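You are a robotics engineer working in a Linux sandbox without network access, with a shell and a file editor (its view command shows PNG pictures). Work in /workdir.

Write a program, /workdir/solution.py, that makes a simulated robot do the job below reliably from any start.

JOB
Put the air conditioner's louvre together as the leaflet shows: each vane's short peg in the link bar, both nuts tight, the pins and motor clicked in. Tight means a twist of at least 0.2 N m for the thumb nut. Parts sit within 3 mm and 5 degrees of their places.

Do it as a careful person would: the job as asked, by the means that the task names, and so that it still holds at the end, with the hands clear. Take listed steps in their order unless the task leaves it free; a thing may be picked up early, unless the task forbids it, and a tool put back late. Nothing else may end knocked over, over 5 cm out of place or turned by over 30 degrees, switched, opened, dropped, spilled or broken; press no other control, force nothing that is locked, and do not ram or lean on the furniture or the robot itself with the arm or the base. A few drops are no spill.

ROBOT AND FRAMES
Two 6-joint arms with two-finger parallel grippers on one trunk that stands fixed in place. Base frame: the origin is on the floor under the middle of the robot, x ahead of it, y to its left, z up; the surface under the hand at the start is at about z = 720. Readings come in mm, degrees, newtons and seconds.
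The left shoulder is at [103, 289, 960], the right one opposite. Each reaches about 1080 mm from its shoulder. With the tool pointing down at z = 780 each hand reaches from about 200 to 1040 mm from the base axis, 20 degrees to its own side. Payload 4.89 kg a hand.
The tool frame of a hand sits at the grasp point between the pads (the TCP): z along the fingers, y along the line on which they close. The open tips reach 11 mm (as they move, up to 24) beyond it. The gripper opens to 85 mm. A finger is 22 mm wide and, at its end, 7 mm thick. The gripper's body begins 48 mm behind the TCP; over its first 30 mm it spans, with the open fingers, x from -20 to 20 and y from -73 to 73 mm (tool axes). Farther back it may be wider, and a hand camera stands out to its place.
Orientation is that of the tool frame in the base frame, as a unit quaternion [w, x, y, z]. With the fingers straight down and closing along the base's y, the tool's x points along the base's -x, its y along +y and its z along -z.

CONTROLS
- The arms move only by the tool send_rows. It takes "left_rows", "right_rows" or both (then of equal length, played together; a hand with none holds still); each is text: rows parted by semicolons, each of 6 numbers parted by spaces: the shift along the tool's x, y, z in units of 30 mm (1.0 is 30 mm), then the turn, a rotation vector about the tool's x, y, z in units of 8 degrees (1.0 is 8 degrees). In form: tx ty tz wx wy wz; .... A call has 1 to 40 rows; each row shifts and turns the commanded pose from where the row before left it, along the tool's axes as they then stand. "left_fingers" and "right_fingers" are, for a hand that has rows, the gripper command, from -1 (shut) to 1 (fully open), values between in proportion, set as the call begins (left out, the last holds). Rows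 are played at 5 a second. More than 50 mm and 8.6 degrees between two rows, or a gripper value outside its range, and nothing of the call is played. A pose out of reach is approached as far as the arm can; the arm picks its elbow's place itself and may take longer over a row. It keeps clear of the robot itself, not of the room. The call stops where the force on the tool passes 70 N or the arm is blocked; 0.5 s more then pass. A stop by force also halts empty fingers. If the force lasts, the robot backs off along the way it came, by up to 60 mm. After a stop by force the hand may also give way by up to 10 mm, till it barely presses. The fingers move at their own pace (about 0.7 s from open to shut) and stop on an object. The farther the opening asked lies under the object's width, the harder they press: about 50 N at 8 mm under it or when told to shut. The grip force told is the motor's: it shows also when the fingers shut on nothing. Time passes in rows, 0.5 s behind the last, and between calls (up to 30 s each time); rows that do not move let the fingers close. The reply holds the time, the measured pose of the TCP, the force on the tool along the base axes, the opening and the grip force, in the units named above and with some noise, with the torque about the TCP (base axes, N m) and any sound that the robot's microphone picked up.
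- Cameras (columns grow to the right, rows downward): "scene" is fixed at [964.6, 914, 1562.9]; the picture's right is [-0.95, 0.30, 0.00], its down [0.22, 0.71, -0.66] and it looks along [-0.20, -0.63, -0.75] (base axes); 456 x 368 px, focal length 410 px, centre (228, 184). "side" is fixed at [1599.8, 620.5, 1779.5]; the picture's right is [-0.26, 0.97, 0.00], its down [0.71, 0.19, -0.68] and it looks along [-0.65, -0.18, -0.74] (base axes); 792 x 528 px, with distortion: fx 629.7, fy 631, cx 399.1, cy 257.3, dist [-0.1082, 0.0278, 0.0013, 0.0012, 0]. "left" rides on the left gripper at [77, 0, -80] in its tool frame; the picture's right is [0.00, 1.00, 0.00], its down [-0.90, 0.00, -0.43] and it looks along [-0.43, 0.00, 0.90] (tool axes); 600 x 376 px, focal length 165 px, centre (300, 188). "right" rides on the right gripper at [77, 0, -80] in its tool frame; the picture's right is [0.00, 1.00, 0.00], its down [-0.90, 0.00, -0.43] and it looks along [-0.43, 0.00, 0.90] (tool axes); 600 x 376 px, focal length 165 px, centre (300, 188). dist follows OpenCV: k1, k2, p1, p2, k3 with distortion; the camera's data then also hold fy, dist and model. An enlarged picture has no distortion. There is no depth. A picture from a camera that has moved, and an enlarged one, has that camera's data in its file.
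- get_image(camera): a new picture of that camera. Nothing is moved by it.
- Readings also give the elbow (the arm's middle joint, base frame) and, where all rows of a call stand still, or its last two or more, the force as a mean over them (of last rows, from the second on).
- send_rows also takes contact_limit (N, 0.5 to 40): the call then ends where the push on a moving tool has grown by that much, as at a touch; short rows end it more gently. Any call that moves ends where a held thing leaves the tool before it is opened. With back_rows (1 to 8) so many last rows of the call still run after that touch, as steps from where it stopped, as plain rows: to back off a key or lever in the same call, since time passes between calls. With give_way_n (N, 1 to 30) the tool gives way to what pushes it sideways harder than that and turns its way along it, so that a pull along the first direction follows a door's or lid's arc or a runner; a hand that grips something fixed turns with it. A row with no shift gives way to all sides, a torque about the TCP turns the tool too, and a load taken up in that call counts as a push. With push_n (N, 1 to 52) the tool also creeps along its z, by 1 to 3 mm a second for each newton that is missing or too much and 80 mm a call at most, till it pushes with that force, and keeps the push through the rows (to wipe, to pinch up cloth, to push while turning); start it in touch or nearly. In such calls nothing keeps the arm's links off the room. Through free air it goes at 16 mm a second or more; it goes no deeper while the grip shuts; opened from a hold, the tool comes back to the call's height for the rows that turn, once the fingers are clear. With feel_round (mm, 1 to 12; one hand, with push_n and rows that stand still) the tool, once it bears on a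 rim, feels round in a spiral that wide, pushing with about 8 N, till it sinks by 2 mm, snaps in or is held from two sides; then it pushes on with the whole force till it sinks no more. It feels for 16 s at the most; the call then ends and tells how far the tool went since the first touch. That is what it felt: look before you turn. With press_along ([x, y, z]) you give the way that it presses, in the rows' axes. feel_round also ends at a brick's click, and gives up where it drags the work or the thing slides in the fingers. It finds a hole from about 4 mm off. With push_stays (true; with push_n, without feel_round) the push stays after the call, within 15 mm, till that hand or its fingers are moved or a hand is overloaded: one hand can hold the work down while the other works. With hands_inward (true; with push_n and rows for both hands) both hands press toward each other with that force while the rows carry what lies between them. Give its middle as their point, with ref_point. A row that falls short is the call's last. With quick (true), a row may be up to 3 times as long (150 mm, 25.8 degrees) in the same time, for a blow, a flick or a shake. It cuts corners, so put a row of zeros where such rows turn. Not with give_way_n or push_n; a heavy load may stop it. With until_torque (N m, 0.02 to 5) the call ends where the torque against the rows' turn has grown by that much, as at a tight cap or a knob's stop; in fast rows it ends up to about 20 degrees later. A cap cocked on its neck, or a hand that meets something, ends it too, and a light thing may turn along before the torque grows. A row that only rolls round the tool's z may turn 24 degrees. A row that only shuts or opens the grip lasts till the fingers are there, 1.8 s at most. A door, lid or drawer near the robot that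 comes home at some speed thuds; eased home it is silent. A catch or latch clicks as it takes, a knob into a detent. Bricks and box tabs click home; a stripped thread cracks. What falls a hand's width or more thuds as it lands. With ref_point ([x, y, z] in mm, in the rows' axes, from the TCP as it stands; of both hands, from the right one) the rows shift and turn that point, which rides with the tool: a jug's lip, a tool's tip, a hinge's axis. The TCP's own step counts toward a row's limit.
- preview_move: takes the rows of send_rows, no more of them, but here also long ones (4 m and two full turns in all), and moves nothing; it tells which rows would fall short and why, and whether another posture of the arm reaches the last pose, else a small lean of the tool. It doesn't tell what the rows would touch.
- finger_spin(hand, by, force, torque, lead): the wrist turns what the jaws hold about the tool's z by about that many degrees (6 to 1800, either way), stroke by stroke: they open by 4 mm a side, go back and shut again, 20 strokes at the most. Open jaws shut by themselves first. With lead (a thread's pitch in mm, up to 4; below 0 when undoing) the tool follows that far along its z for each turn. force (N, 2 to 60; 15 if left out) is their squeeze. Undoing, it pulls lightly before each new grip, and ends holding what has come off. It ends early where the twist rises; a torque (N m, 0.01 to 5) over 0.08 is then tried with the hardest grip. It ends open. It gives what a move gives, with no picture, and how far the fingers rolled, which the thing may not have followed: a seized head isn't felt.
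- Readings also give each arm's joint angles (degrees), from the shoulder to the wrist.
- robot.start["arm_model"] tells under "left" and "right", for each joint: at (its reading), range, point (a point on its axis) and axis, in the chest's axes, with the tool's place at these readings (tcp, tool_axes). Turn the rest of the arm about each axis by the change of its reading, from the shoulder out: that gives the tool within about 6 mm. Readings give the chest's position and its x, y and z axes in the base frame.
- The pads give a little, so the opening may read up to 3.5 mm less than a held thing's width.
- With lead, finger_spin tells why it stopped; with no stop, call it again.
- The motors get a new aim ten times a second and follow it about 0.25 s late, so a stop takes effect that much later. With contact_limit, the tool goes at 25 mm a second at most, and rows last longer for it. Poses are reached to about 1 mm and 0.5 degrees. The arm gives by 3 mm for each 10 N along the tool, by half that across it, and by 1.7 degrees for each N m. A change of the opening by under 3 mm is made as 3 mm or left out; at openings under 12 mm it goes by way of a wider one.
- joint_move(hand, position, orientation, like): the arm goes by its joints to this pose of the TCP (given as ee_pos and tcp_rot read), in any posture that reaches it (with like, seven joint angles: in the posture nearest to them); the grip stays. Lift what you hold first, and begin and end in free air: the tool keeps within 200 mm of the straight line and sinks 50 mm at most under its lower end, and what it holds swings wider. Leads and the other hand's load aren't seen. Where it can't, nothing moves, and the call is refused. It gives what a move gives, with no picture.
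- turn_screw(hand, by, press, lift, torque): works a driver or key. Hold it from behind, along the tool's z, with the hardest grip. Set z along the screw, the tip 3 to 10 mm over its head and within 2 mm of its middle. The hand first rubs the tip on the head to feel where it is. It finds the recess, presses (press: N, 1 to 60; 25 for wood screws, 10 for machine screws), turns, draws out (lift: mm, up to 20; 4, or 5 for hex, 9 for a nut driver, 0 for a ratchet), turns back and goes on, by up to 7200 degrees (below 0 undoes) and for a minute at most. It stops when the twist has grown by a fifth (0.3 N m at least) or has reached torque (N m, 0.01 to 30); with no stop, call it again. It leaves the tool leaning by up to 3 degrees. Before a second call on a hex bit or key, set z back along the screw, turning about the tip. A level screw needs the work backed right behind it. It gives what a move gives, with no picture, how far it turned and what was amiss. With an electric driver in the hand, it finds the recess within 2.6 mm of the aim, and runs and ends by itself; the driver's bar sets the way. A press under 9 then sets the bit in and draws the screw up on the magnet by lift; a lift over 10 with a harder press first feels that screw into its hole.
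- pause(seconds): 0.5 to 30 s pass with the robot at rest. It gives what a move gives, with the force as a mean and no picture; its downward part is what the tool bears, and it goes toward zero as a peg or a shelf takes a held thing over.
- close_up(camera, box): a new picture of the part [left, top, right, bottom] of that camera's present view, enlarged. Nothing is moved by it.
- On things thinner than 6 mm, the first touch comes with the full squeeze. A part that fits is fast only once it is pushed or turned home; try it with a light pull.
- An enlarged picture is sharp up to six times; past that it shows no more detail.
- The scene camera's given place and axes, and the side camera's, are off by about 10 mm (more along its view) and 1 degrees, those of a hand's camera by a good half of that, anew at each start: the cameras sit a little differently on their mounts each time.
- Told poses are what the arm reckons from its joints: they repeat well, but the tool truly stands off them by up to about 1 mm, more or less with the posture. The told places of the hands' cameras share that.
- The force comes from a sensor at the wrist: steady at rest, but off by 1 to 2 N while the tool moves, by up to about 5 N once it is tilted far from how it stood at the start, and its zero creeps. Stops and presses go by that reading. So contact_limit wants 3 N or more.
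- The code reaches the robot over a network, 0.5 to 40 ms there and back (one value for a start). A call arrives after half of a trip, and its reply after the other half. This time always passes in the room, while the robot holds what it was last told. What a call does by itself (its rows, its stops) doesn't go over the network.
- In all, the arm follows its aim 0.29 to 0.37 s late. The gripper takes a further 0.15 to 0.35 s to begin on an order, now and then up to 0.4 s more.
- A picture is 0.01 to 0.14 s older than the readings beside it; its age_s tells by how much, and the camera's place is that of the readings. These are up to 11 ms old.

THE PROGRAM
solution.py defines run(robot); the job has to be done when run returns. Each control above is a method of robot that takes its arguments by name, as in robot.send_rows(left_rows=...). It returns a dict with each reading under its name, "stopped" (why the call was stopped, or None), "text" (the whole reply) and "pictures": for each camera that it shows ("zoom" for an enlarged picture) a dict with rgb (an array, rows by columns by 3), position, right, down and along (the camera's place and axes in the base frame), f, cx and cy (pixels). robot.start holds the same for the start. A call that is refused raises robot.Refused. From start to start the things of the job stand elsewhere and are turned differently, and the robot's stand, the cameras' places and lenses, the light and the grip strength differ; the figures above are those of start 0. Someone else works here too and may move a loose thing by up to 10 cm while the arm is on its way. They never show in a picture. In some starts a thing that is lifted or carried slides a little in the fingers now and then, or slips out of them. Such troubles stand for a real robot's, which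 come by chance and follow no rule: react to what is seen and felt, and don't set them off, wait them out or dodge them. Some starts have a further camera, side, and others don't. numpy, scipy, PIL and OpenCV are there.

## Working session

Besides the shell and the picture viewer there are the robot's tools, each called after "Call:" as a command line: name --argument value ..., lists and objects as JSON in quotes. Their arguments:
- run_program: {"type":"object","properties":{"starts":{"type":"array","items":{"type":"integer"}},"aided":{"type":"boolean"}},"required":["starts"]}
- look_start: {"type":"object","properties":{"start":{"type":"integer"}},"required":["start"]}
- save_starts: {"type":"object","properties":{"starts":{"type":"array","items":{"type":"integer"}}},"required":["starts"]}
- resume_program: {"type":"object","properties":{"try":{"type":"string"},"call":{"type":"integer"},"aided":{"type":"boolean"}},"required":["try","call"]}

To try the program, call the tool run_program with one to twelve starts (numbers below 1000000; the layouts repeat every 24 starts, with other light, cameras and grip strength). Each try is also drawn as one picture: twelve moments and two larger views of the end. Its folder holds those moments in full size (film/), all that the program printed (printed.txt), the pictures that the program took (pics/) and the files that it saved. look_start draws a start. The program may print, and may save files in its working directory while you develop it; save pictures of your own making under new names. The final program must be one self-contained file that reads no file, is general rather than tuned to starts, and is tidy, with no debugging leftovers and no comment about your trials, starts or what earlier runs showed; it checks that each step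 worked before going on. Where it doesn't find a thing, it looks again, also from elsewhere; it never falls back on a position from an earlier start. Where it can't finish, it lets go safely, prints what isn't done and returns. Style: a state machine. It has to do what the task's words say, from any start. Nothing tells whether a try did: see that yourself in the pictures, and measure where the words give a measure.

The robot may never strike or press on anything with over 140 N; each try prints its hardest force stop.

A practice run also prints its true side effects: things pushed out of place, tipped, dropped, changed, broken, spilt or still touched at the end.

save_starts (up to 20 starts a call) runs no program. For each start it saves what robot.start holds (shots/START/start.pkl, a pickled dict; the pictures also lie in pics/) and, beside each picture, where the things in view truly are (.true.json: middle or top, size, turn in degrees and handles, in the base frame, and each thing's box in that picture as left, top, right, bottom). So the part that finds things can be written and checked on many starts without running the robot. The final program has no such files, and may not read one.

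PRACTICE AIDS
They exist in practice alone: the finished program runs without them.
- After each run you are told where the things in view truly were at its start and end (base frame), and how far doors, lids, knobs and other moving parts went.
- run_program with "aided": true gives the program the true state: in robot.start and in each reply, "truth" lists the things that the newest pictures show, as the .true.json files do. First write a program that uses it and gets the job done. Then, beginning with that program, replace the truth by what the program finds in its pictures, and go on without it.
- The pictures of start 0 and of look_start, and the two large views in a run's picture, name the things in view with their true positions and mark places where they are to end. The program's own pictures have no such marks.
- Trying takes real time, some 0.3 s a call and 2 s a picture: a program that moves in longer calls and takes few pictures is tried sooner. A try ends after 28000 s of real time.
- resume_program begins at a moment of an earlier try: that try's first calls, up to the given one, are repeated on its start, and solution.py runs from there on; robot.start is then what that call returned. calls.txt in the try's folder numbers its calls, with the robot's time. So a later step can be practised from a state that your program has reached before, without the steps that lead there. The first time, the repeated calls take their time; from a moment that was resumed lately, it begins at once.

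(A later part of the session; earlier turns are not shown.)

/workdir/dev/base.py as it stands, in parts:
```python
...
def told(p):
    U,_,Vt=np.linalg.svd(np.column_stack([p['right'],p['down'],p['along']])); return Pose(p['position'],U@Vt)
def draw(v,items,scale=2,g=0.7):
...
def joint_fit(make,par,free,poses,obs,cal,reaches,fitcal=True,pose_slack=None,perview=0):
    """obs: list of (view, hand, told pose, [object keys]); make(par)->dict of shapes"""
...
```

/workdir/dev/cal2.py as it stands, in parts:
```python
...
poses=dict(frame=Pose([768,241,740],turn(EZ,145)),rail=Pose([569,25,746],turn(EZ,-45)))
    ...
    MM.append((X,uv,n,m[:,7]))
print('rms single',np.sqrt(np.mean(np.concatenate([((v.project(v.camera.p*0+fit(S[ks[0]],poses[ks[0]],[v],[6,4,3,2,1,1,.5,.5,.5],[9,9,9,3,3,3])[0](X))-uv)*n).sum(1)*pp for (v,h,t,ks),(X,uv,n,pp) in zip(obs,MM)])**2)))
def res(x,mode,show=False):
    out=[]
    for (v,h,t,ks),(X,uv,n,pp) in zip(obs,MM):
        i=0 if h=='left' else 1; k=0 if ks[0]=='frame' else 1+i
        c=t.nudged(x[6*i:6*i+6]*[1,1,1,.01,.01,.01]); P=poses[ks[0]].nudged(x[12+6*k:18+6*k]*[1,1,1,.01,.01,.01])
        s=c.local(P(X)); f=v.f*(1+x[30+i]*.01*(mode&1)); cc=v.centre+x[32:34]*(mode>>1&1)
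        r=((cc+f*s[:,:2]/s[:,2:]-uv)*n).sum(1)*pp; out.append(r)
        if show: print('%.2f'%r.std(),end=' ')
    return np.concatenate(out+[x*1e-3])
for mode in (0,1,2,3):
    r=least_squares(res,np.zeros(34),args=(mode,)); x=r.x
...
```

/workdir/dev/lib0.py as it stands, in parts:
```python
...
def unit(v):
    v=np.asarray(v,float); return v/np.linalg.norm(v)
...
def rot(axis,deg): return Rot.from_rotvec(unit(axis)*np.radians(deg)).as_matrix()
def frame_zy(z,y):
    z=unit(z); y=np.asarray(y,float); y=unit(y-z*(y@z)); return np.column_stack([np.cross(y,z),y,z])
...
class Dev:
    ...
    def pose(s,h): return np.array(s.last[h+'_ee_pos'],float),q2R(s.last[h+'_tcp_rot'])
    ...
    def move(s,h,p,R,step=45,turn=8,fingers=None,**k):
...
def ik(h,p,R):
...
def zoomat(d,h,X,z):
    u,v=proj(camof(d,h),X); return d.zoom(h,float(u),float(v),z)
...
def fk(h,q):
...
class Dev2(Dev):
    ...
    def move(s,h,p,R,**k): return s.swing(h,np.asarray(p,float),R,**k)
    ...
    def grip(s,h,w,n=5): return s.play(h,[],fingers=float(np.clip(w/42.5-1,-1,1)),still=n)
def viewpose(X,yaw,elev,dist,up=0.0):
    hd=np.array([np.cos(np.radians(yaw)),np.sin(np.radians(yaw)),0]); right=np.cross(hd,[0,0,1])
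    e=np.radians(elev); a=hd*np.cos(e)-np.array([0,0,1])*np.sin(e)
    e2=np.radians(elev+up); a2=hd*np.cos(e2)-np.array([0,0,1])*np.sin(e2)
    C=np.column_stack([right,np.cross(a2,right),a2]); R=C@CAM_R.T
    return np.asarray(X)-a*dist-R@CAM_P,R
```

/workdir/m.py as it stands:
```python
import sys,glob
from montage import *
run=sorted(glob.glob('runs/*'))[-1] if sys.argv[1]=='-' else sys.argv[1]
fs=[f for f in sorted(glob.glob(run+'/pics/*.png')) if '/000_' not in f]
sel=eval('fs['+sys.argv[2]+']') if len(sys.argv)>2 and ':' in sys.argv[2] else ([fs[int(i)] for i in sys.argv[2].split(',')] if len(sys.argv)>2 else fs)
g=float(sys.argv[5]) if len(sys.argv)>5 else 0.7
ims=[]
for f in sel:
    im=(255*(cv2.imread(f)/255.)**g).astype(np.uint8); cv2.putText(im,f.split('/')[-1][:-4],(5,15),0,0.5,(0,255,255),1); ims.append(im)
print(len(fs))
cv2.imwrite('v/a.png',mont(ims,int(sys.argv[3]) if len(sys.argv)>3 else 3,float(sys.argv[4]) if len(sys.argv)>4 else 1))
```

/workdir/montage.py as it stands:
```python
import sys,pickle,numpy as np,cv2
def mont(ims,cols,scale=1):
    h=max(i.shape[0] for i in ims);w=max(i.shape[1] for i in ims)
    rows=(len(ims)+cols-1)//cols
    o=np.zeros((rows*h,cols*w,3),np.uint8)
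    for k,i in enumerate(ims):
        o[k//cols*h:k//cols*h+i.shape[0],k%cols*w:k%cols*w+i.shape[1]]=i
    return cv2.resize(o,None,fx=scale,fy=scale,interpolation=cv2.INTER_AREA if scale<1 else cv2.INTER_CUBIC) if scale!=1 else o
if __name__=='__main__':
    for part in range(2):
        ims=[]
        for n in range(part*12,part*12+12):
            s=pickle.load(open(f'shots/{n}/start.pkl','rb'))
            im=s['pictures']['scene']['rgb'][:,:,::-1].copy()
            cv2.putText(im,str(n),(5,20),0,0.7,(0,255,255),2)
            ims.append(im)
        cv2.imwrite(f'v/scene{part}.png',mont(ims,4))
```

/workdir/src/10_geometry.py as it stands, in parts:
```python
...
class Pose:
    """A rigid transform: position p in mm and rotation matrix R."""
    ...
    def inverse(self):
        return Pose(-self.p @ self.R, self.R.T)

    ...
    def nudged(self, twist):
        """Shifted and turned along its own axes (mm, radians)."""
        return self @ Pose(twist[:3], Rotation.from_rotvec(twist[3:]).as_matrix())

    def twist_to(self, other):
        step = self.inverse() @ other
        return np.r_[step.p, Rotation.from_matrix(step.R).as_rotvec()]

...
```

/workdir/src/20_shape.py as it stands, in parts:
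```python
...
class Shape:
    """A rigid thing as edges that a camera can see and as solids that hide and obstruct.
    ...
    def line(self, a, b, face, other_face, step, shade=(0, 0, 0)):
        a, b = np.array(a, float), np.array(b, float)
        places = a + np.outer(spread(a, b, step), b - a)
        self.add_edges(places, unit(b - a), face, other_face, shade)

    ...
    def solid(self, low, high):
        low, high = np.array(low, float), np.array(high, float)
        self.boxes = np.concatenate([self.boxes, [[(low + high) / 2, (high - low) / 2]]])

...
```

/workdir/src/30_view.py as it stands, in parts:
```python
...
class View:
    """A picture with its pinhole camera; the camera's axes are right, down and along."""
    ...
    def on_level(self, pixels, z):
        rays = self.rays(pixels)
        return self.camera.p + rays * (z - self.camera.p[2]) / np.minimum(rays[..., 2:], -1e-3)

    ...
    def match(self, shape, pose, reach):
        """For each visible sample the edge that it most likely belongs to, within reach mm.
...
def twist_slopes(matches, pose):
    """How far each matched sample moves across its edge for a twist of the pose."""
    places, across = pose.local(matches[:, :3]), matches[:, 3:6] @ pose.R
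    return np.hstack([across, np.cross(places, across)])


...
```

Call:
run_program --starts '[0]'

```text
start 0: the program ran to its end; ended at 59 s after 42 calls; force stops 0; side effects: none; picture: runs/007_start0/film.png
truly, at the start (base frame, mm): louvre frame middle [768.0, 241.0, 805.0], turned 145.0 degrees; link bar middle [523.0, -21.0, 748.0], turned -45.0 degrees; louvre vane middle [838.0, 436.0, 735.0], turned -64.0 degrees; louvre vane middle [942.0, 417.0, 739.0], turned 13.0 degrees; louvre vane middle [1056.0, 485.0, 733.0], turned -134.0 degrees; louvre vane middle [915.0, 366.0, 730.0], turned -64.0 degrees; louvre vane middle [838.0, 437.0, 731.0], turned 116.0 degrees; louvre vane middle [899.0, 297.0, 736.0], turned 58.0 degrees; louvre vane middle [910.0, 548.0, 734.0], turned -138.0 degrees; top rail middle [569.0, 25.0, 741.0], turned -45.0 degrees; thumb nut middle [414.0, -102.0, 734.0], turned 153.0 degrees; thumb nut middle [599.0, 92.0, 733.0], turned 147.0 degrees; pivot pin middle [432.0, 90.0, 731.0], turned -28.0 degrees; pivot pin middle [473.0, -89.0, 731.0], turned -58.0 degrees; pivot pin middle [533.0, 129.0, 727.0], turned 68.0 degrees; pivot pin middle [457.0, -58.0, 731.0], turned 26.0 degrees
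truly, at the end (base frame, mm): louvre frame middle [768.0, 241.0, 805.0], turned 145.0 degrees; link bar middle [523.0, -21.0, 748.0], turned -45.0 degrees; louvre vane middle [838.0, 436.0, 735.0], turned -64.0 degrees; louvre vane middle [942.0, 417.0, 739.0], turned 13.0 degrees; louvre vane middle [1056.0, 485.0, 733.0], turned -134.0 degrees; louvre vane middle [915.0, 366.0, 730.0], turned -64.0 degrees; louvre vane middle [838.0, 437.0, 731.0], turned 116.0 degrees; louvre vane middle [899.0, 297.0, 736.0], turned 58.0 degrees; louvre vane middle [910.0, 548.0, 734.0], turned -138.0 degrees; top rail middle [569.0, 25.0, 741.0], turned -45.0 degrees; thumb nut middle [414.0, -102.0, 734.0], turned 153.0 degrees; thumb nut middle [599.0, 92.0, 733.0], turned 147.0 degrees; pivot pin middle [432.0, 90.0, 731.0], turned -28.0 degrees; pivot pin middle [473.0, -89.0, 731.0], turned -58.0 degrees; pivot pin middle [533.0, 129.0, 727.0], turned 68.0 degrees; pivot pin middle [457.0, -58.0, 731.0], turned 26.0 degrees
[[ 0.    1.    0.  ]
 [ 0.71  0.   -0.71]
 [-0.71  0.   -0.71]] [[-0.    1.    0.  ]
 [ 0.71  0.    0.71]
 [ 0.71  0.   -0.71]] [array([ 11.34,  20.93, 120.19, 152.23,  46.11, -74.17]), array([ 11.34,  37.77,  83.85, -47.26, -46.11, 105.83])] [array([  3.55,   5.37, 117.4 , 126.31,  45.11,  95.02]), array([  3.55,  29.02,  83.21, -64.23, -45.11, -84.98])]
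  dev right [ 520.   -142.63 1020.21] [ 0.    0.33 -0.21] [ 0.26 -0.18  0.01] None [0.0, 1.5, 1.7]
  dev left [520.  20. 900.] [ 0.6 -0.   0.2] [-0.15 -0.07  0.03] None [-0.7, -0.9, 1.5]
[ 0.5 -0.1  0.1] [-0.7, -1.0, 1.8]
[ 0.5 -0.1  0.2] [-0.8, -0.9, 2.2]
[ 0.5 -0.1  0.2] [-0.6, -0.9, 2.0]
[ 0.5 -0.1  0.2] [-0.6, -1.2, 1.7]
0 [array([ 11.34,  20.93, 120.19, 152.23,  46.11, -74.17]), array([ 11.34,  37.77,  83.85, -47.26, -46.11, 105.83])]
85 85.2 0.0
39 38.8 0.0
14 13.6 0.0
0 0.0 39.7
90 [array([  11.34,   20.93,  120.19,  152.23,   46.11, -164.17]), array([ 11.34,  37.77,  83.85, -47.26, -46.11,  15.83])]
85 85.2 0.0
39 38.8 0.1
14 14.0 0.0
0 0.0 40.1
180 [array([ 11.34,  20.93, 120.19, 152.23,  46.11, 105.83]), array([ 11.34,  37.77,  83.85, -47.26, -46.11, -74.17])]
  dev left [520.  20. 900.] [-0.4  0.1  0.3] [ 0.36  0.22 -0.09] None [-0.1, -1.6, 1.7]
85 85.2 0.1
39 38.8 0.0
14 13.6 0.0
0 0.0 40.2
```

```bash
cd /workdir; python3 m.py - 0,1,2,6,8,10,12,11,14,15,16,17 3
```

```text
18
```

View /workdir/v/a.png

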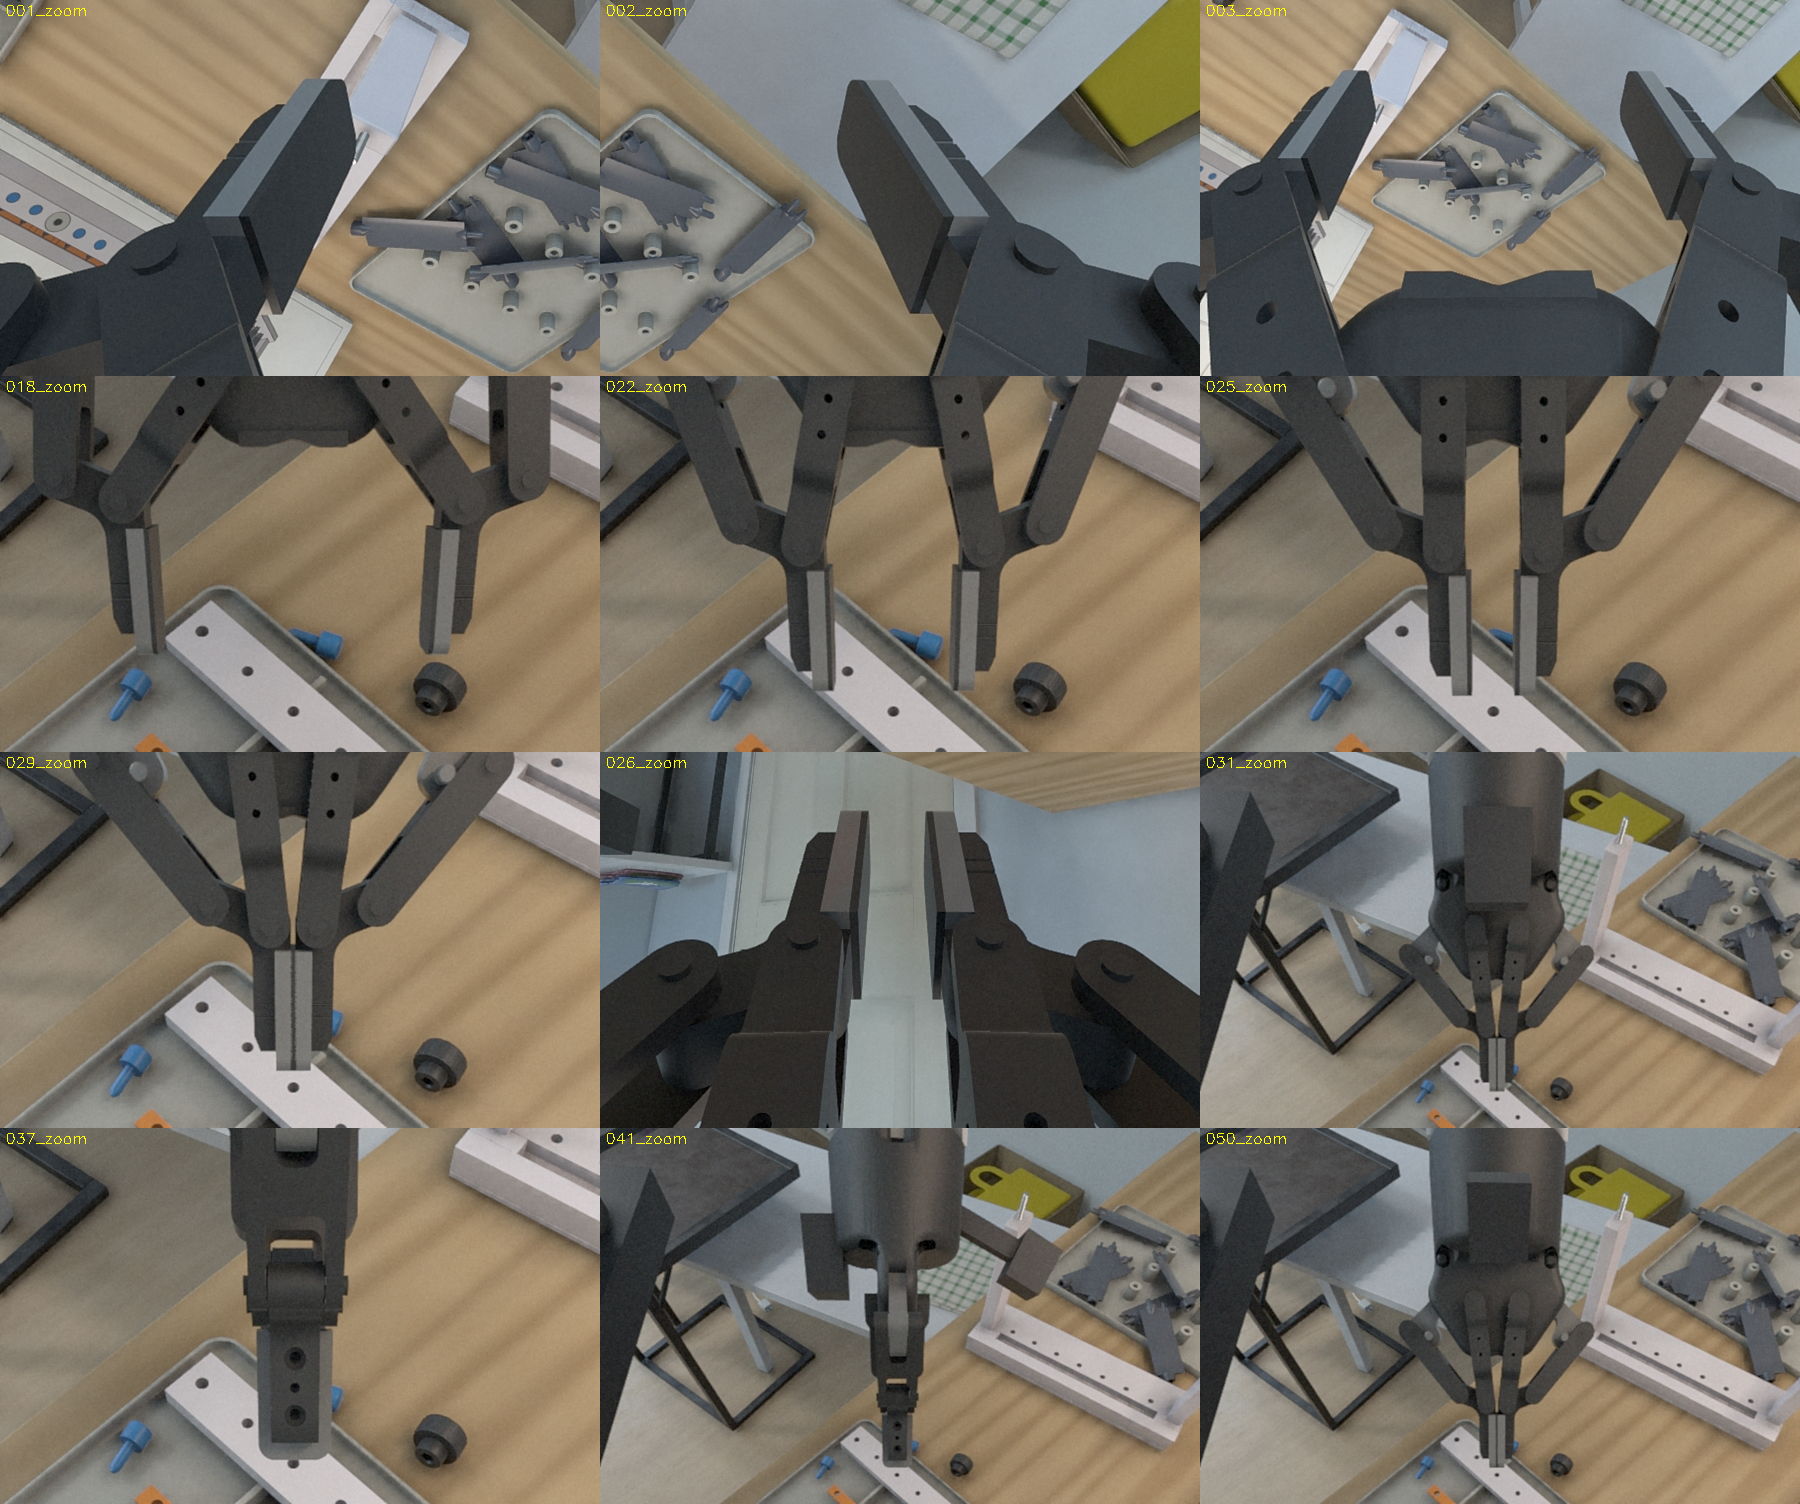

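```bash
cd /workdir; cat > dev/cal3.py <<'E'
exec(open('/workdir/dev/base.py').read())
D=pickle.load(open('/workdir/runs/007_start0/grip0.pkl','rb'))
cal=dict(left=Pose().nudged(np.r_[-0.57,4.88,2.85,np.radians([0.12,0.48,-0.56])]),right=Pose().nudged(np.r_[-0.69,0.34,6.52,np.radians([-0.37,0.67,0.28])]))
def pads(p,w,tip):
    s=Shape(); X=p['X']; base=tip-p['len']
    for g in(-1,1):
        yi=g*(w/2+p['gap']); yo=g*(w/2+p['T']); ym=g*(w/2+p['skin'])
        s.solid([-X,min(yi,yo),base],[X,max(yi,yo),tip-3]); s.solid([-X+3,min(yi,yo),base],[X-3,max(yi,yo),tip])
        for k in(-1,1):
            s.line([k*X,yi,base+1],[k*X,yi,tip-p['r']],k*EX,-g*EY,2.03)
            s.line([k*X,yo,base+1],[k*X,yo,tip-p['r']],k*EX,g*EY,2.03)
        s.line([-X+4,yi,tip],[X-4,yi,tip],EZ,-g*EY,2.03)
        s.line([X,yi,base],[X,yo,base],EX,EX,1.03)
        s.line([-X+1,yi,base],[X-1,yi,base],-EZ,-g*EY,2.03)
    return s
def make(p): return {k:pads(p,w+p['w'+k],p['tip'+k]) for k,w in (('85',85.2),('39',38.8),('14',13.6),('0',0.))}
par=dict(X=11,len=37.5,gap=0,T=7,skin=1,r=5,tip85=11,tip39=23,tip14=24.5,tip0=24,w85=0,w39=0,w14=0,w0=0)
obs=[];poses={}
def tool(d,h): 
    return Pose(*d['pose'][h])
CAM=Pose([77,0,-80],np.array([[0,1,0],[-0.9027,0,-0.4302],[-0.4302,0,0.9027]]).T)
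for i,d in enumerate(D):
    t=told(d['pic']); print(i,d['h'],d['tag'],d['w'],(tool(d,d['h']).inverse()@t).p,Rotation.from_matrix((tool(d,d['h']).inverse()@t).R).as_rotvec(degrees=True))
print(Rotation.from_matrix(CAM.R).as_rotvec(degrees=True))
S=make(par); ims=[]
for i in (0,1,3,4,7,9,11,6,8):
    d=D[i]; h=d['h']; t=told(d['pic']); k=str(min((85,39,14,0),key=lambda w:abs(w-d['w']['left'])))
    v=View(d['pic'],t@cal[h]); ims.append(draw(v,[(S[k],tool(d,h if d['tag']=='own' else 'left'))],1))
cv2.imwrite('/workdir/v/a.png',mont(ims,3))
E
python3 dev/cal3.py
```

```text
0 left own {'left': 85.2, 'right': 85.2} [ 77.2   -0.07 -79.3 ] [-19.98 -19.84  88.37]
1 left own {'left': 85.2, 'right': 85.2} [ 77.2   -0.07 -79.3 ] [-19.97 -19.84  88.37]
2 left own {'left': 85.2, 'right': 85.2} [ 77.2   -0.07 -79.3 ] [-19.97 -19.84  88.37]
3 right own {'left': 85.2, 'right': 85.2} [ 76.7  -0.3 -79.2] [-20.08 -19.91  88.46]
4 right own {'left': 85.2, 'right': 85.2} [ 76.7  -0.3 -79.2] [-20.08 -19.91  88.45]
5 right own {'left': 85.2, 'right': 85.2} [ 76.7  -0.3 -79.2] [-20.08 -19.91  88.45]
6 right other {'left': 85.2, 'right': 85.2} [ 76.12  -0.11 -80.01] [-19.89 -19.87  88.34]
7 left own {'left': 85.2, 'right': 85.2} [ 77.25  -0.42 -79.88] [-19.9  -19.97  88.31]
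8 right other {'left': 38.8, 'right': 85.2} [ 76.12  -0.11 -80.01] [-19.89 -19.87  88.34]
9 left own {'left': 38.8, 'right': 85.2} [ 77.25  -0.42 -79.88] [-19.91 -19.96  88.31]
10 right other {'left': 13.6, 'right': 85.2} [ 76.19  -0.11 -80.08] [-19.89 -19.87  88.34]
11 left own {'left': 13.6, 'right': 85.2} [ 77.25  -0.42 -79.88] [-19.9  -19.97  88.31]
12 right other {'left': 0.0, 'right': 85.2} [ 76.12  -0.11 -80.01] [-19.89 -19.87  88.34]
13 left own {'left': 0.0, 'right': 85.2} [ 77.25  -0.42 -79.88] [-19.9  -19.97  88.31]
14 right other {'left': 0.0, 'right': 85.2} [ 76.12  -0.11 -80.01] [-19.89 -19.87  88.34]
15 right other {'left': 38.8, 'right': 85.2} [ 76.12  -0.11 -80.01] [-19.89 -19.87  88.34]
16 right other {'left': 0.0, 'right': 85.2} [ 76.12  -0.11 -80.01] [-19.89 -19.87  88.34]
17 right other {'left': 0.0, 'right': 85.2} [ 76.12  -0.11 -80.01] [-19.89 -19.87  88.34]
[-19.98 -19.98  88.38]
```

View /workdir/v/a.png

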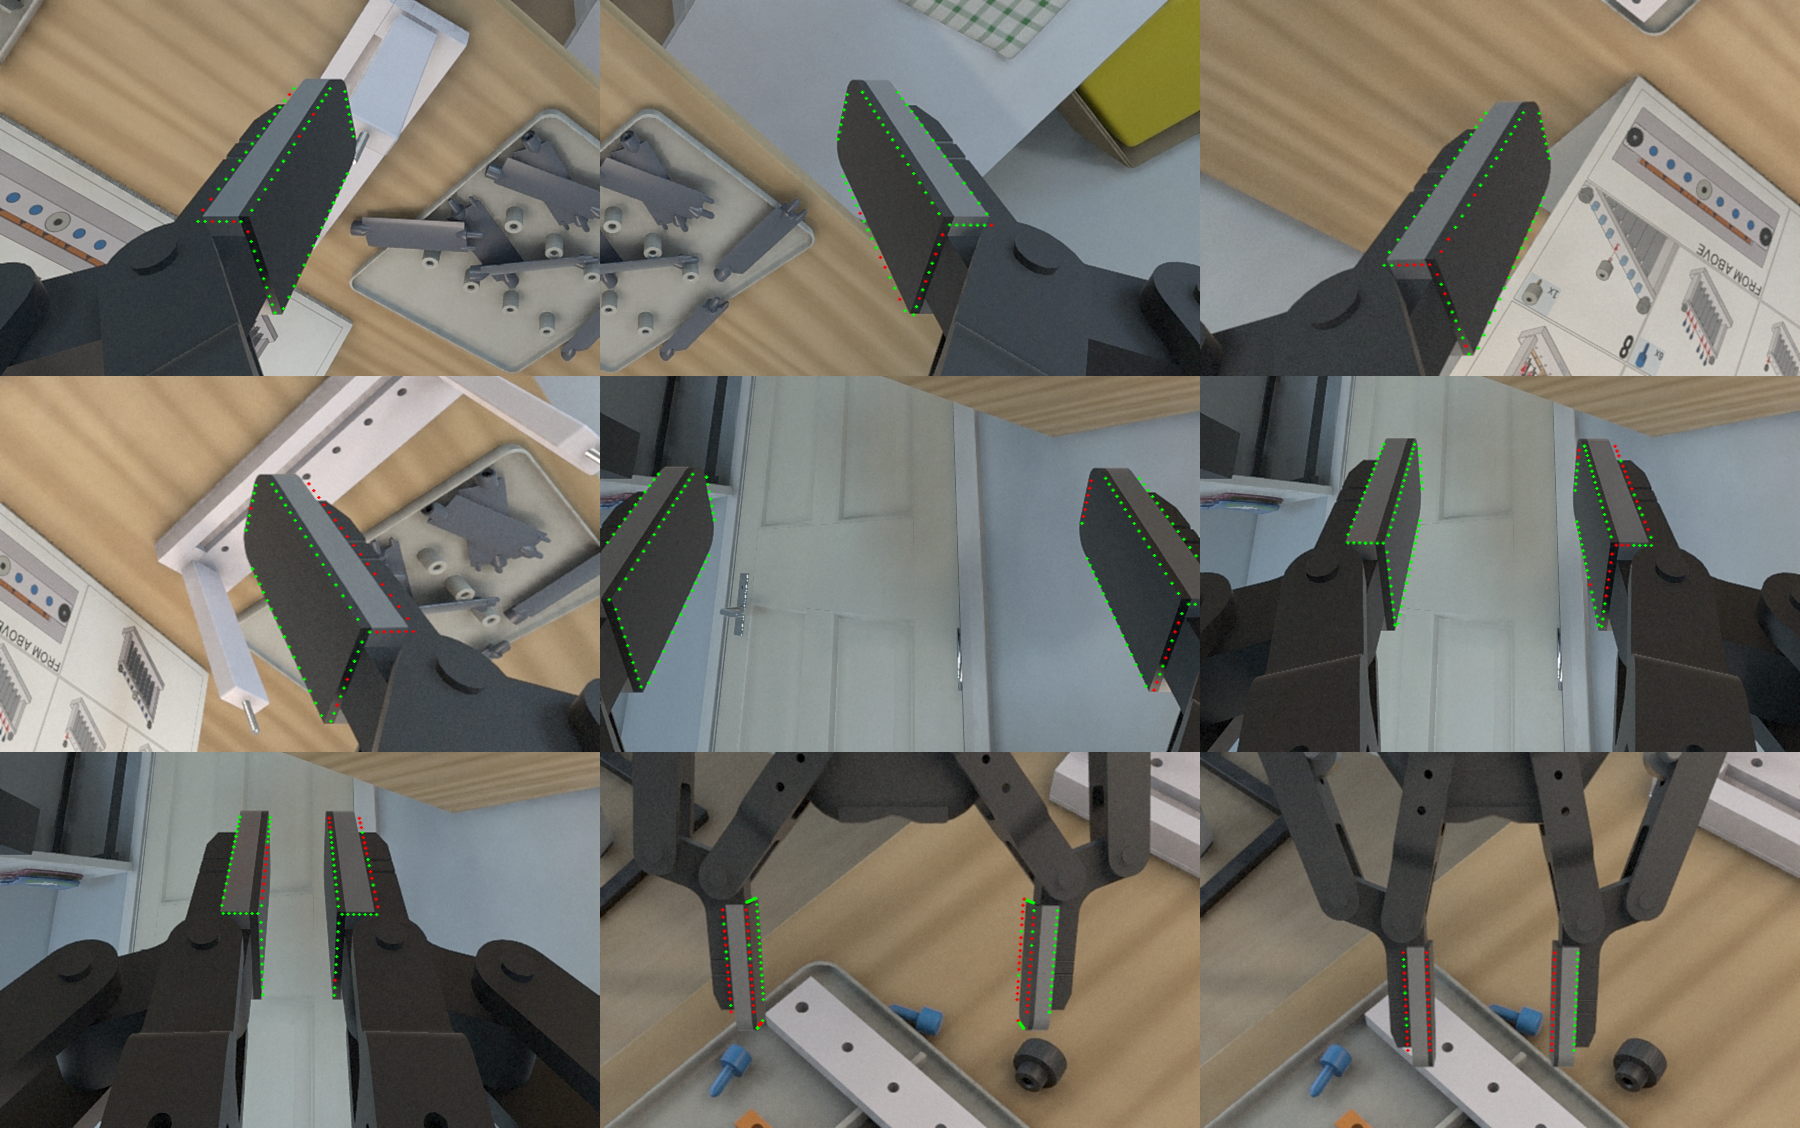

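```bash
cd /workdir; python3 - <<'E'
s=open('dev/cal2.py').read()
i=s.index("print('rms single'"); j=s.index("def res(")
s=s[:i]+s[j:s.index("for mode in")]+'''
CAM=Pose([76.7,0,-79.7],Rotation.from_rotvec([-19.95,-19.95,88.38],degrees=True).as_matrix())
exec(open('/workdir/dev/lib0.py').read().split('class Dev2')[0].replace('def unit','def unit_').replace('np.set_print','#'))
obs0=list(obs)
last=None
for d,(v,h,t,ks) in zip(D,obs):
    if last is not None and np.allclose(last,t.p,atol=.3): continue
    last=t.p
    T=Pose(*d['pose']); tw=(T@CAM).twist_to(t); F=Pose(*fk(h,d['q'])); tf=T.twist_to(F); ta=T.twist_to(Pose(*d['aim']))
    print(h,'cam-tool',(t.p-(T@CAM).p),np.degrees(t.R@tw[3:]),'fk-tool',T.R@tf[:3],np.degrees(T.R@tf[3:]),'aim',T.R@ta[:3],np.degrees(T.R@ta[3:]))
for name,f in (('told',lambda d,t:t),('tool',lambda d,t:Pose(*d['pose'])@CAM),('fk',lambda d,t:Pose(*fk(d['h'],d['q']))@CAM),('toolp+camR',lambda d,t:Pose(d['pose'][0],t.R@CAM.R.T)@CAM)):
    obs=[(v,h,f(d,t),ks) for d,(v,h,t,ks) in zip(D,obs0)]
    r=least_squares(res,np.zeros(34),args=(0,)); x=r.x
    print(name,np.sqrt(np.mean(r.fun**2)),x[:3],x[3:6]*.573,x[6:9],x[9:12]*.573)
    for k,nm in enumerate(('frame','rail','rail')):
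        P=poses[nm].nudged(x[12+6*k:18+6*k]*[1,1,1,.01,.01,.01]); print('   ',P.p,Rotation.from_matrix(P.R).as_euler('ZYX',degrees=True))
'''
open('dev/cal4.py','w').write(s)
E
python3 dev/cal4.py
```

```text
left cam-tool [ 0.21 -0.    0.4 ] [0.04 0.13 0.03] fk-tool [0.46 0.   0.34] [-0.03  0.03  0.07] aim [-0.12 -0.43  0.36] [-0.08 -0.21  0.02]
left cam-tool [-0.12  0.19 -0.17] [-0.01  0.08 -0.11] fk-tool [ 0.32  0.69 -0.24] [-0.01 -0.02 -0.03] aim [-0.19 -0.51  0.42] [-0.04 -0.12 -0.1 ]
left cam-tool [-0.02 -0.12 -0.12] [ 0.07  0.04 -0.05] fk-tool [0.26 0.26 0.85] [-0.04 -0.03  0.06] aim [0. 0. 0.] [0. 0. 0.]
left cam-tool [-0.35 -0.14  0.01] [ 0.16 -0.04  0.03] fk-tool [ 0.02 -0.44 -0.  ] [ 0.08 -0.08 -0.02] aim [ 0.13 -0.48 -0.04] [-0.04  0.14 -0.04]
left cam-tool [-0.22  0.16 -0.27] [ 0.09  0.11 -0.07] fk-tool [ 0.01 -0.58 -0.07] [-0.06  0.05 -0.1 ] aim [-0.25  0.49 -0.  ] [ 0.04  0.12 -0.18]
left cam-tool [-0.19 -0.21 -0.07] [ 0.15  0.04 -0.15] fk-tool [-0.14 -0.41 -0.73] [ 0.02  0.02 -0.12] aim [ 0.07 -0.17  0.19] [ 0.04  0.01 -0.16]
left cam-tool [-0.52  0.13 -0.03] [0.2  0.01 0.01] fk-tool [-0.25  0.31 -0.35] [ 0.08 -0.07  0.04] aim [0. 0. 0.] [0. 0. 0.]
left cam-tool [-0.15  0.15  0.08] [ 0.05  0.07 -0.04] fk-tool [ 0.   -0.35  0.27] [-0.01 -0.07 -0.01] aim [-0.   -0.4  -0.03] [0.1  0.04 0.03]
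left cam-tool [0.08 0.16 0.01] [ 0.09  0.02 -0.02] fk-tool [0.41 0.   0.34] [0.07 0.04 0.04] aim [0. 0. 0.] [0. 0. 0.]
left cam-tool [-0.29 -0.32  0.03] [ 0.26 -0.05 -0.12] fk-tool [ 0.03  0.23 -0.09] [ 0.12 -0.02 -0.1 ] aim [0. 0. 0.] [0. 0. 0.]
left cam-tool [-0.15  0.21 -0.08] [ 0.06 -0.04  0.05] fk-tool [ 0.04 -0.08  0.2 ] [-0.    0.01  0.06] aim [0.68 0.08 0.23] [ 0.42  0.09 -0.02]
left cam-tool [-0.51 -0.28 -0.21] [ 0.18 -0.06 -0.07] fk-tool [-0.11  0.45  0.09] [ 0.12 -0.03 -0.01] aim [0.33 0.2  0.17] [ 0.1  -0.11 -0.13]
left cam-tool [-0.31  0.04  0.01] [ 0.06  0.15 -0.14] fk-tool [ 0.    0.01 -0.31] [ 0.    0.11 -0.05] aim [-0.18  0.02 -0.17] [-0.01  0.32 -0.28]
left cam-tool [-0.16  0.06 -0.2 ] [0.09 0.01 0.06] fk-tool [ 0.08 -0.4  -0.09] [-0.03 -0.1   0.03] aim [0. 0. 0.] [0. 0. 0.]
right cam-tool [-0.22 -0.35 -0.11] [ 0.07 -0.04 -0.02] fk-tool [ 0.26 -0.02 -0.36] [-0.03 -0.08  0.04] aim [-0.5   0.2   0.17] [0. 0. 0.]
right cam-tool [ 0.41  0.05 -0.13] [ 0.    0.09 -0.03] fk-tool [0.08 0.37 0.22] [0.01 0.07 0.05] aim [0. 0. 0.] [0. 0. 0.]
right cam-tool [-0.14 -0.47  0.04] [ 0.15 -0.03 -0.12] fk-tool [-0.56  0.19  0.  ] [-0.01  0.02 -0.04] aim [0.   0.2  0.47] [0. 0. 0.]
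right cam-tool [-0.11 -0.48 -0.31] [ 0.1  -0.09 -0.02] fk-tool [0.11 0.82 0.74] [ 0.12 -0.11  0.01] aim [0. 0. 0.] [0. 0. 0.]
right cam-tool [ 0.13 -0.67 -0.1 ] [ 0.05 -0.   -0.1 ] fk-tool [-0.28  0.3  -0.36] [ 0.04 -0.   -0.07] aim [-0.22 -0.28  0.23] [-0.09  0.06  0.12]
right cam-tool [-0.18 -0.38 -0.05] [0.11 0.09 0.01] fk-tool [ 0.11 -0.37  0.3 ] [ 0.09 -0.   -0.01] aim [0.02 0.32 0.13] [ 0.13 -0.05  0.03]
right cam-tool [-0.12 -0.12 -0.3 ] [ 0.1   0.07 -0.06] fk-tool [ 0.5  -0.03 -0.13] [-0.04 -0.02 -0.09] aim [0. 0. 0.] [0. 0. 0.]
told 0.21099084168299173 [-0.57  4.88  2.85] [ 0.12  0.48 -0.56] [-0.69  0.34  6.52] [-0.37  0.67  0.28]
    [766.53 241.28 743.13] [144.93  -0.08   0.07]
    [568.24  25.3  745.28] [-44.77   0.13  -0.03]
    [569.45  24.58 745.83] [-44.99   0.12   0.73]
tool 0.2499615037630264 [-0.88  4.79  2.22] [ 0.07  0.57 -0.36] [-0.61 -0.14  6.45] [-0.51  0.68  0.37]
    [766.89 240.77 743.68] [144.76   0.06   0.06]
    [568.39  24.89 745.83] [-44.94  -0.05  -0.1 ]
    [569.59  24.47 745.98] [-45.03   0.04   0.62]
fk 0.364569095186465 [-1.91  5.    1.38] [ 0.15  0.67 -0.76] [-1.42  0.46  5.2 ] [-0.34  0.81  0.87]
    [766.95 240.88 744.89] [145.12   0.08   0.24]
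    [568.48  24.87 746.25] [-44.55   0.01   0.03]
    [569.57  24.53 747.19] [-45.56   0.12   1.28]
toolp+camR 0.20084132356310108 [-0.84  4.62  2.26] [ 0.09  0.53 -0.55] [-0.25 -0.03  6.21] [-0.45  0.58  0.19]
    [766.78 241.08 743.6 ] [144.91  -0.06   0.07]
    [568.42  25.12 745.88] [-44.79   0.12   0.02]
    [569.5   24.76 746.26] [-44.88   0.08   0.73]
```

```bash
cd /workdir; cat > dev/cal5.py <<'E'
exec(open('/workdir/dev/base.py').read())
D=pickle.load(open('/workdir/runs/007_start0/grip0.pkl','rb'))
CAM=Pose([76.7,0,-79.7],Rotation.from_rotvec([-19.95,-19.95,88.38],degrees=True).as_matrix())
cal=dict(left=Pose().nudged(np.r_[-0.84,4.62,2.26,np.radians([0.09,0.53,-0.55])]),right=Pose().nudged(np.r_[-0.25,-0.03,6.21,np.radians([-0.45,0.58,0.19])]))
def pads(p,w,tip):
    s=Shape(); X=p['X']; base=tip-p['len']; 
    for g in(-1,1):
        yi=g*(w/2+p['gap']); yo=g*(w/2+p['T']); ym=g*(w/2+p['skin'])
        s.line([X,ym,base+1],[X,ym,tip-5],EX,EX,2.03,-g*EY)
        s.line([X,yo,base+1],[X,yo,tip-5],EX,EX,2.03)
        s.line([-X,yi,base+1],[-X,yi,tip-5],-g*EY,-g*EY,2.03,g*EY)
        s.line([-X+5,yi,tip],[X-5,yi,tip],EZ,-g*EY,1.03,g*EY)
        s.line([X,ym+g*.5,base],[X,yo-g*.5,base],EX,EX,.73,-EZ)
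        s.line([X-p['r'],yi+g,tip-1.5],[X-p['r'],yo-g,tip-1.5],EX,EX,.73,-EZ)
        s.line([-X,yi+g*.3,base],[-X,yi+g*1.3,base],EX,EX,.33,EZ)
    return s
def make(p): return {k:pads(p,w+p['w'+k],p['tip'+k]) for k,w in (('85',85.2),('39',38.8),('14',13.6),('0',0.))}
par=dict(X=11,len=37.5,gap=0,T=7,skin=1.2,r=1,tip85=11.5,tip39=23.2,tip14=24.5,tip0=24,w85=0,w39=0,w14=0,w0=0)
obs=[]
for i in (0,1,3,4,7,9,11):
    d=D[i]; k=str(min((85,39,14,0),key=lambda w:abs(w-d['w']['left'])))
    obs.append((View(d['pic'],CAM),d['h'],CAM,[k]))
poses={k:Pose() for k in('85','39','14')}
fix=[1e-4]*3+[1e-7]*3
par=joint_fit(make,par,['len','T','skin','r','tip85','tip39','tip14','w39','w14','X'],poses,obs,cal,[1.5,1,1,.7,.5,.5,.5],fitcal=False,pose_slack=fix)
par=joint_fit(make,par,['len','T','skin','r','tip39','tip14','w39','w14','X'],poses,obs,cal,[1,.7,.5,.5,.5,.3,.3,.3,.3],fitcal=True,pose_slack=fix)
S=make(par)
for v,h,t,k in obs: v.camera=t@cal[h]
cv2.imwrite('/workdir/v/a.png',mont([draw(o[0],[(S[o[3][0]],Pose())],1.5) for o in [obs[i] for i in (0,3,4,5)]],2))
# rigidity over postures
D=pickle.load(open('/workdir/runs/006_start0/cal0.pkl','rb'))
for d in D[::3]:
    v=View(d['pic'],CAM@cal[d['h']]); m=v.match(S['85'],Pose(),.6); m=m[m[:,8]>.5]
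    if len(m)>10:
        J=twist_slopes(m,v.camera)[:,:2]; print(d['h'],len(m),np.linalg.lstsq(J,m[:,6],rcond=None)[0],d['w'])
E
python3 dev/cal5.py
```

```text
support 0.9405320813771518 mad 0.09626484437133562
{'len': '37.38+-0.15', 'T': '6.74+-1.00', 'skin': '1.68+-0.04', 'r': '1.15+-0.12', 'tip85': '11.31+-0.13', 'tip39': '22.91+-0.18', 'tip14': '24.53+-0.17', 'w39': '-0.05+-0.09', 'w14': '0.32+-0.11', 'X': '10.90+-0.04'}
left [-0.84  4.62  2.26] [ 0.09  0.53 -0.55]
right [-0.25 -0.03  6.21] [-0.45  0.58  0.19]
14 [-0. -0.  0.] [-0. -0.  0.]
39 [-0. -0. -0.] [-0. -0.  0.]
85 [ 0.  0. -0.] [-0. -0.  0.]
support 0.9914367436042819 mad 0.017643674876042396
{'len': '37.29+-0.10', 'T': '6.74+-1.00', 'skin': '1.64+-0.03', 'r': '1.13+-0.10', 'tip39': '23.19+-0.10', 'tip14': '24.80+-0.10', 'w39': '-0.19+-0.07', 'w14': '-0.08+-0.08', 'X': '10.86+-0.03'}
left [-0.27  4.78  2.54] [ 0.25  0.41 -0.18]
right [-0.69  0.41  6.46] [-0.25  0.67  0.33]
14 [ 0. -0.  0.] [-0. -0.  0.]
39 [-0. -0. -0.] [-0. -0.  0.]
85 [ 0.  0. -0.] [-0. -0.  0.]
left 111 [-0.    0.02] 85.2
left 87 [-0.01  0.03] 85.2
left 122 [0.02 0.04] 85.2
left 110 [0.05 0.02] 85.2
left 88 [0.07 0.09] 85.2
left 21 [0.07 0.03] 85.2
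left 121 [0.05 0.07] 85.2
left 135 [-0.  0.] 85.2
left 112 [0.05 0.05] 85.2
left 106 [0.07 0.05] 85.2
right 129 [-0.01  0.02] 85.2
right 89 [0.02 0.06] 85.2
```

View /workdir/v/a.png

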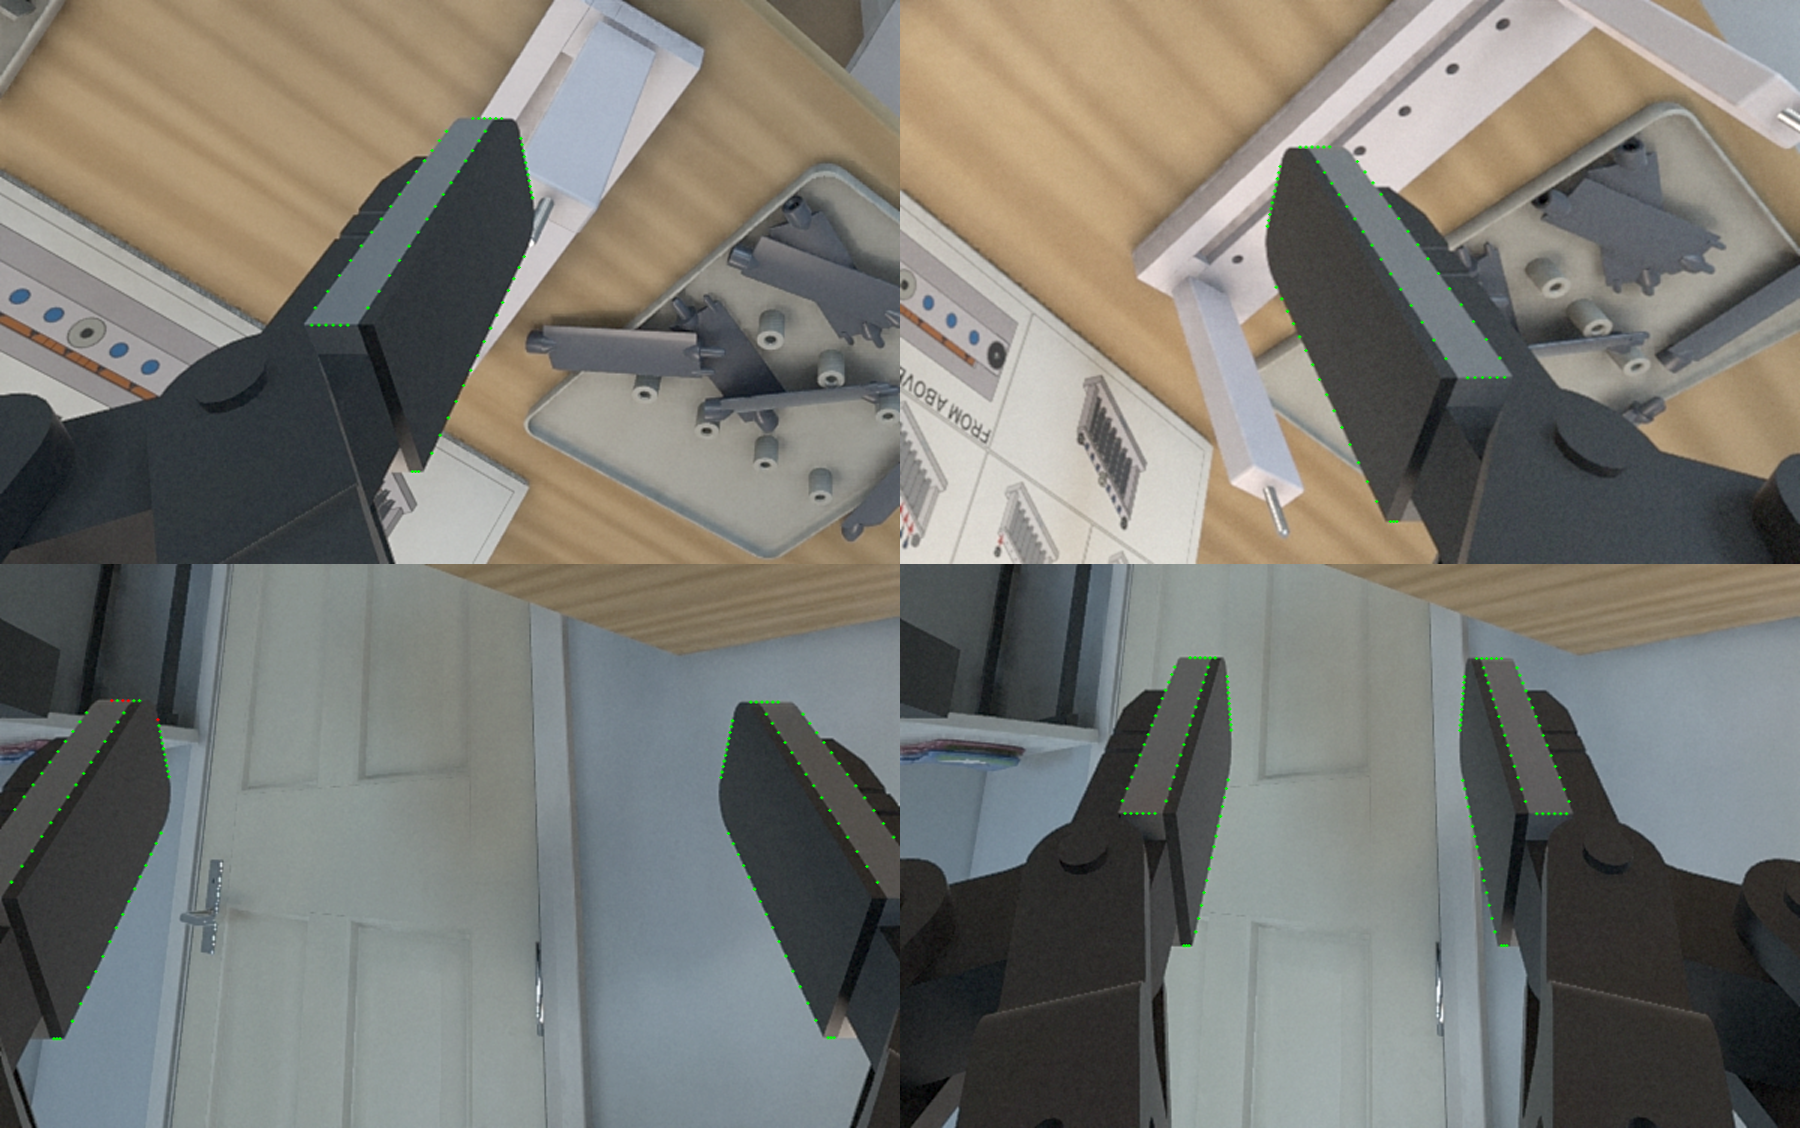

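```bash
cd /workdir; cat > dev/v1.py <<'E'
exec(open('/workdir/dev/base.py').read())
import json
calL=Pose().nudged(np.r_[-0.57,4.88,2.85,np.radians([0.12,0.48,-0.56])])
def load(run,n,cal):
    p=json.load(open(f'/workdir/runs/{run}/pics/{n}.json')); p['rgb']=cv2.imread(f'/workdir/runs/{run}/pics/{n}.png')[:,:,::-1]
    return View(p,told(p)@cal)
v=load('005_start0','005_zoom',calL)
for px,z in (((279,65),738),((298,298),731),((310,78),738),((257,100),735),((322,92),735)):
    print(v.on_level(px,z))
E
python3 dev/v1.py
```

```text
[848.24 579.55 738.  ]
[968.31 508.03 731.  ]
[864.82 589.69 738.  ]
[857.07 557.78 735.  ]
[875.73 591.21 735.  ]
```

```bash
cd /workdir; cat > dev/e5.py <<'E'
def hd(a): return np.array([np.cos(np.radians(a)),np.sin(np.radians(a)),0])
def pdown(a): return frame_zy([0,0,-1],hd(a-90))
def run(robot):
    d=Dev2(robot); data=[]
    def rec(h,p,tag):
        data.append(dict(h=h,tag=tag,pic=p,pose={k:d.pose(k) for k in('left','right')},w={k:d.last[k+'_grip_width'] for k in('left','right')}))
    G=np.array([910,547.,750]); R=pdown(149.2); print(R,ik('left',G,R))
    d.move('left',G+[0,0,150],R,fingers=55/42.5-1)
    d.line('left',G+[0,0,30]); r=d.line('left',G,step=5,contact_limit=5); print(r['stopped'],r['left_ee_pos'],r['clock'])
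    r=d.grip('left',33,5); print(r['left_grip_width'],r['left_gripper_force'],r['left_ft_force'],r['clock'])
    r=d.line('left',G+[0,0,150]); print(r['text'][-300:])
    rec('left',robot.close_up(camera='left',box=[150,100,450,288])['pictures']['zoom'],'own')
    S=np.array([520,20,900.]); zl=unit([0,-1,-1]); zr=unit([0,1,-1])
    Rl=frame_zy(zl,[1,0,0]); Rr=frame_zy(zr,[1,0,0])
    d.move('right',S-zr*200-Rr[:,0]*40+zl*20,Rr)
    d.move('left',[600,300,1000],pdown(149)); d.move('left',S,Rl)
    for roll in (0,45,90,-90,-180,-135):
        R=Rl@rot([0,0,1],roll)
        if not d.move('left',S,R): continue
        rec('right',zoomat(d,'right',S+zl*18,6),'other')
    d.move('left',S,Rl@rot([0,0,1],-90))
    p,R=viewpose(S+zl*18,90,10,200,25); print(p,R,ik('right',p,R))
    r=d.move('right',p,R)
    if r:
      for roll in (-90,-45,0):
        d.move('left',S,Rl@rot([0,0,1],roll)); rec('right',zoomat(d,'right',S+zl*18,5),'other')
    print(d.last['text'])
    pickle.dump(data,open('vane0.pkl','wb'))
E
cat dev/lib0.py dev/e5.py > solution.py
```

```text
(no output)
```

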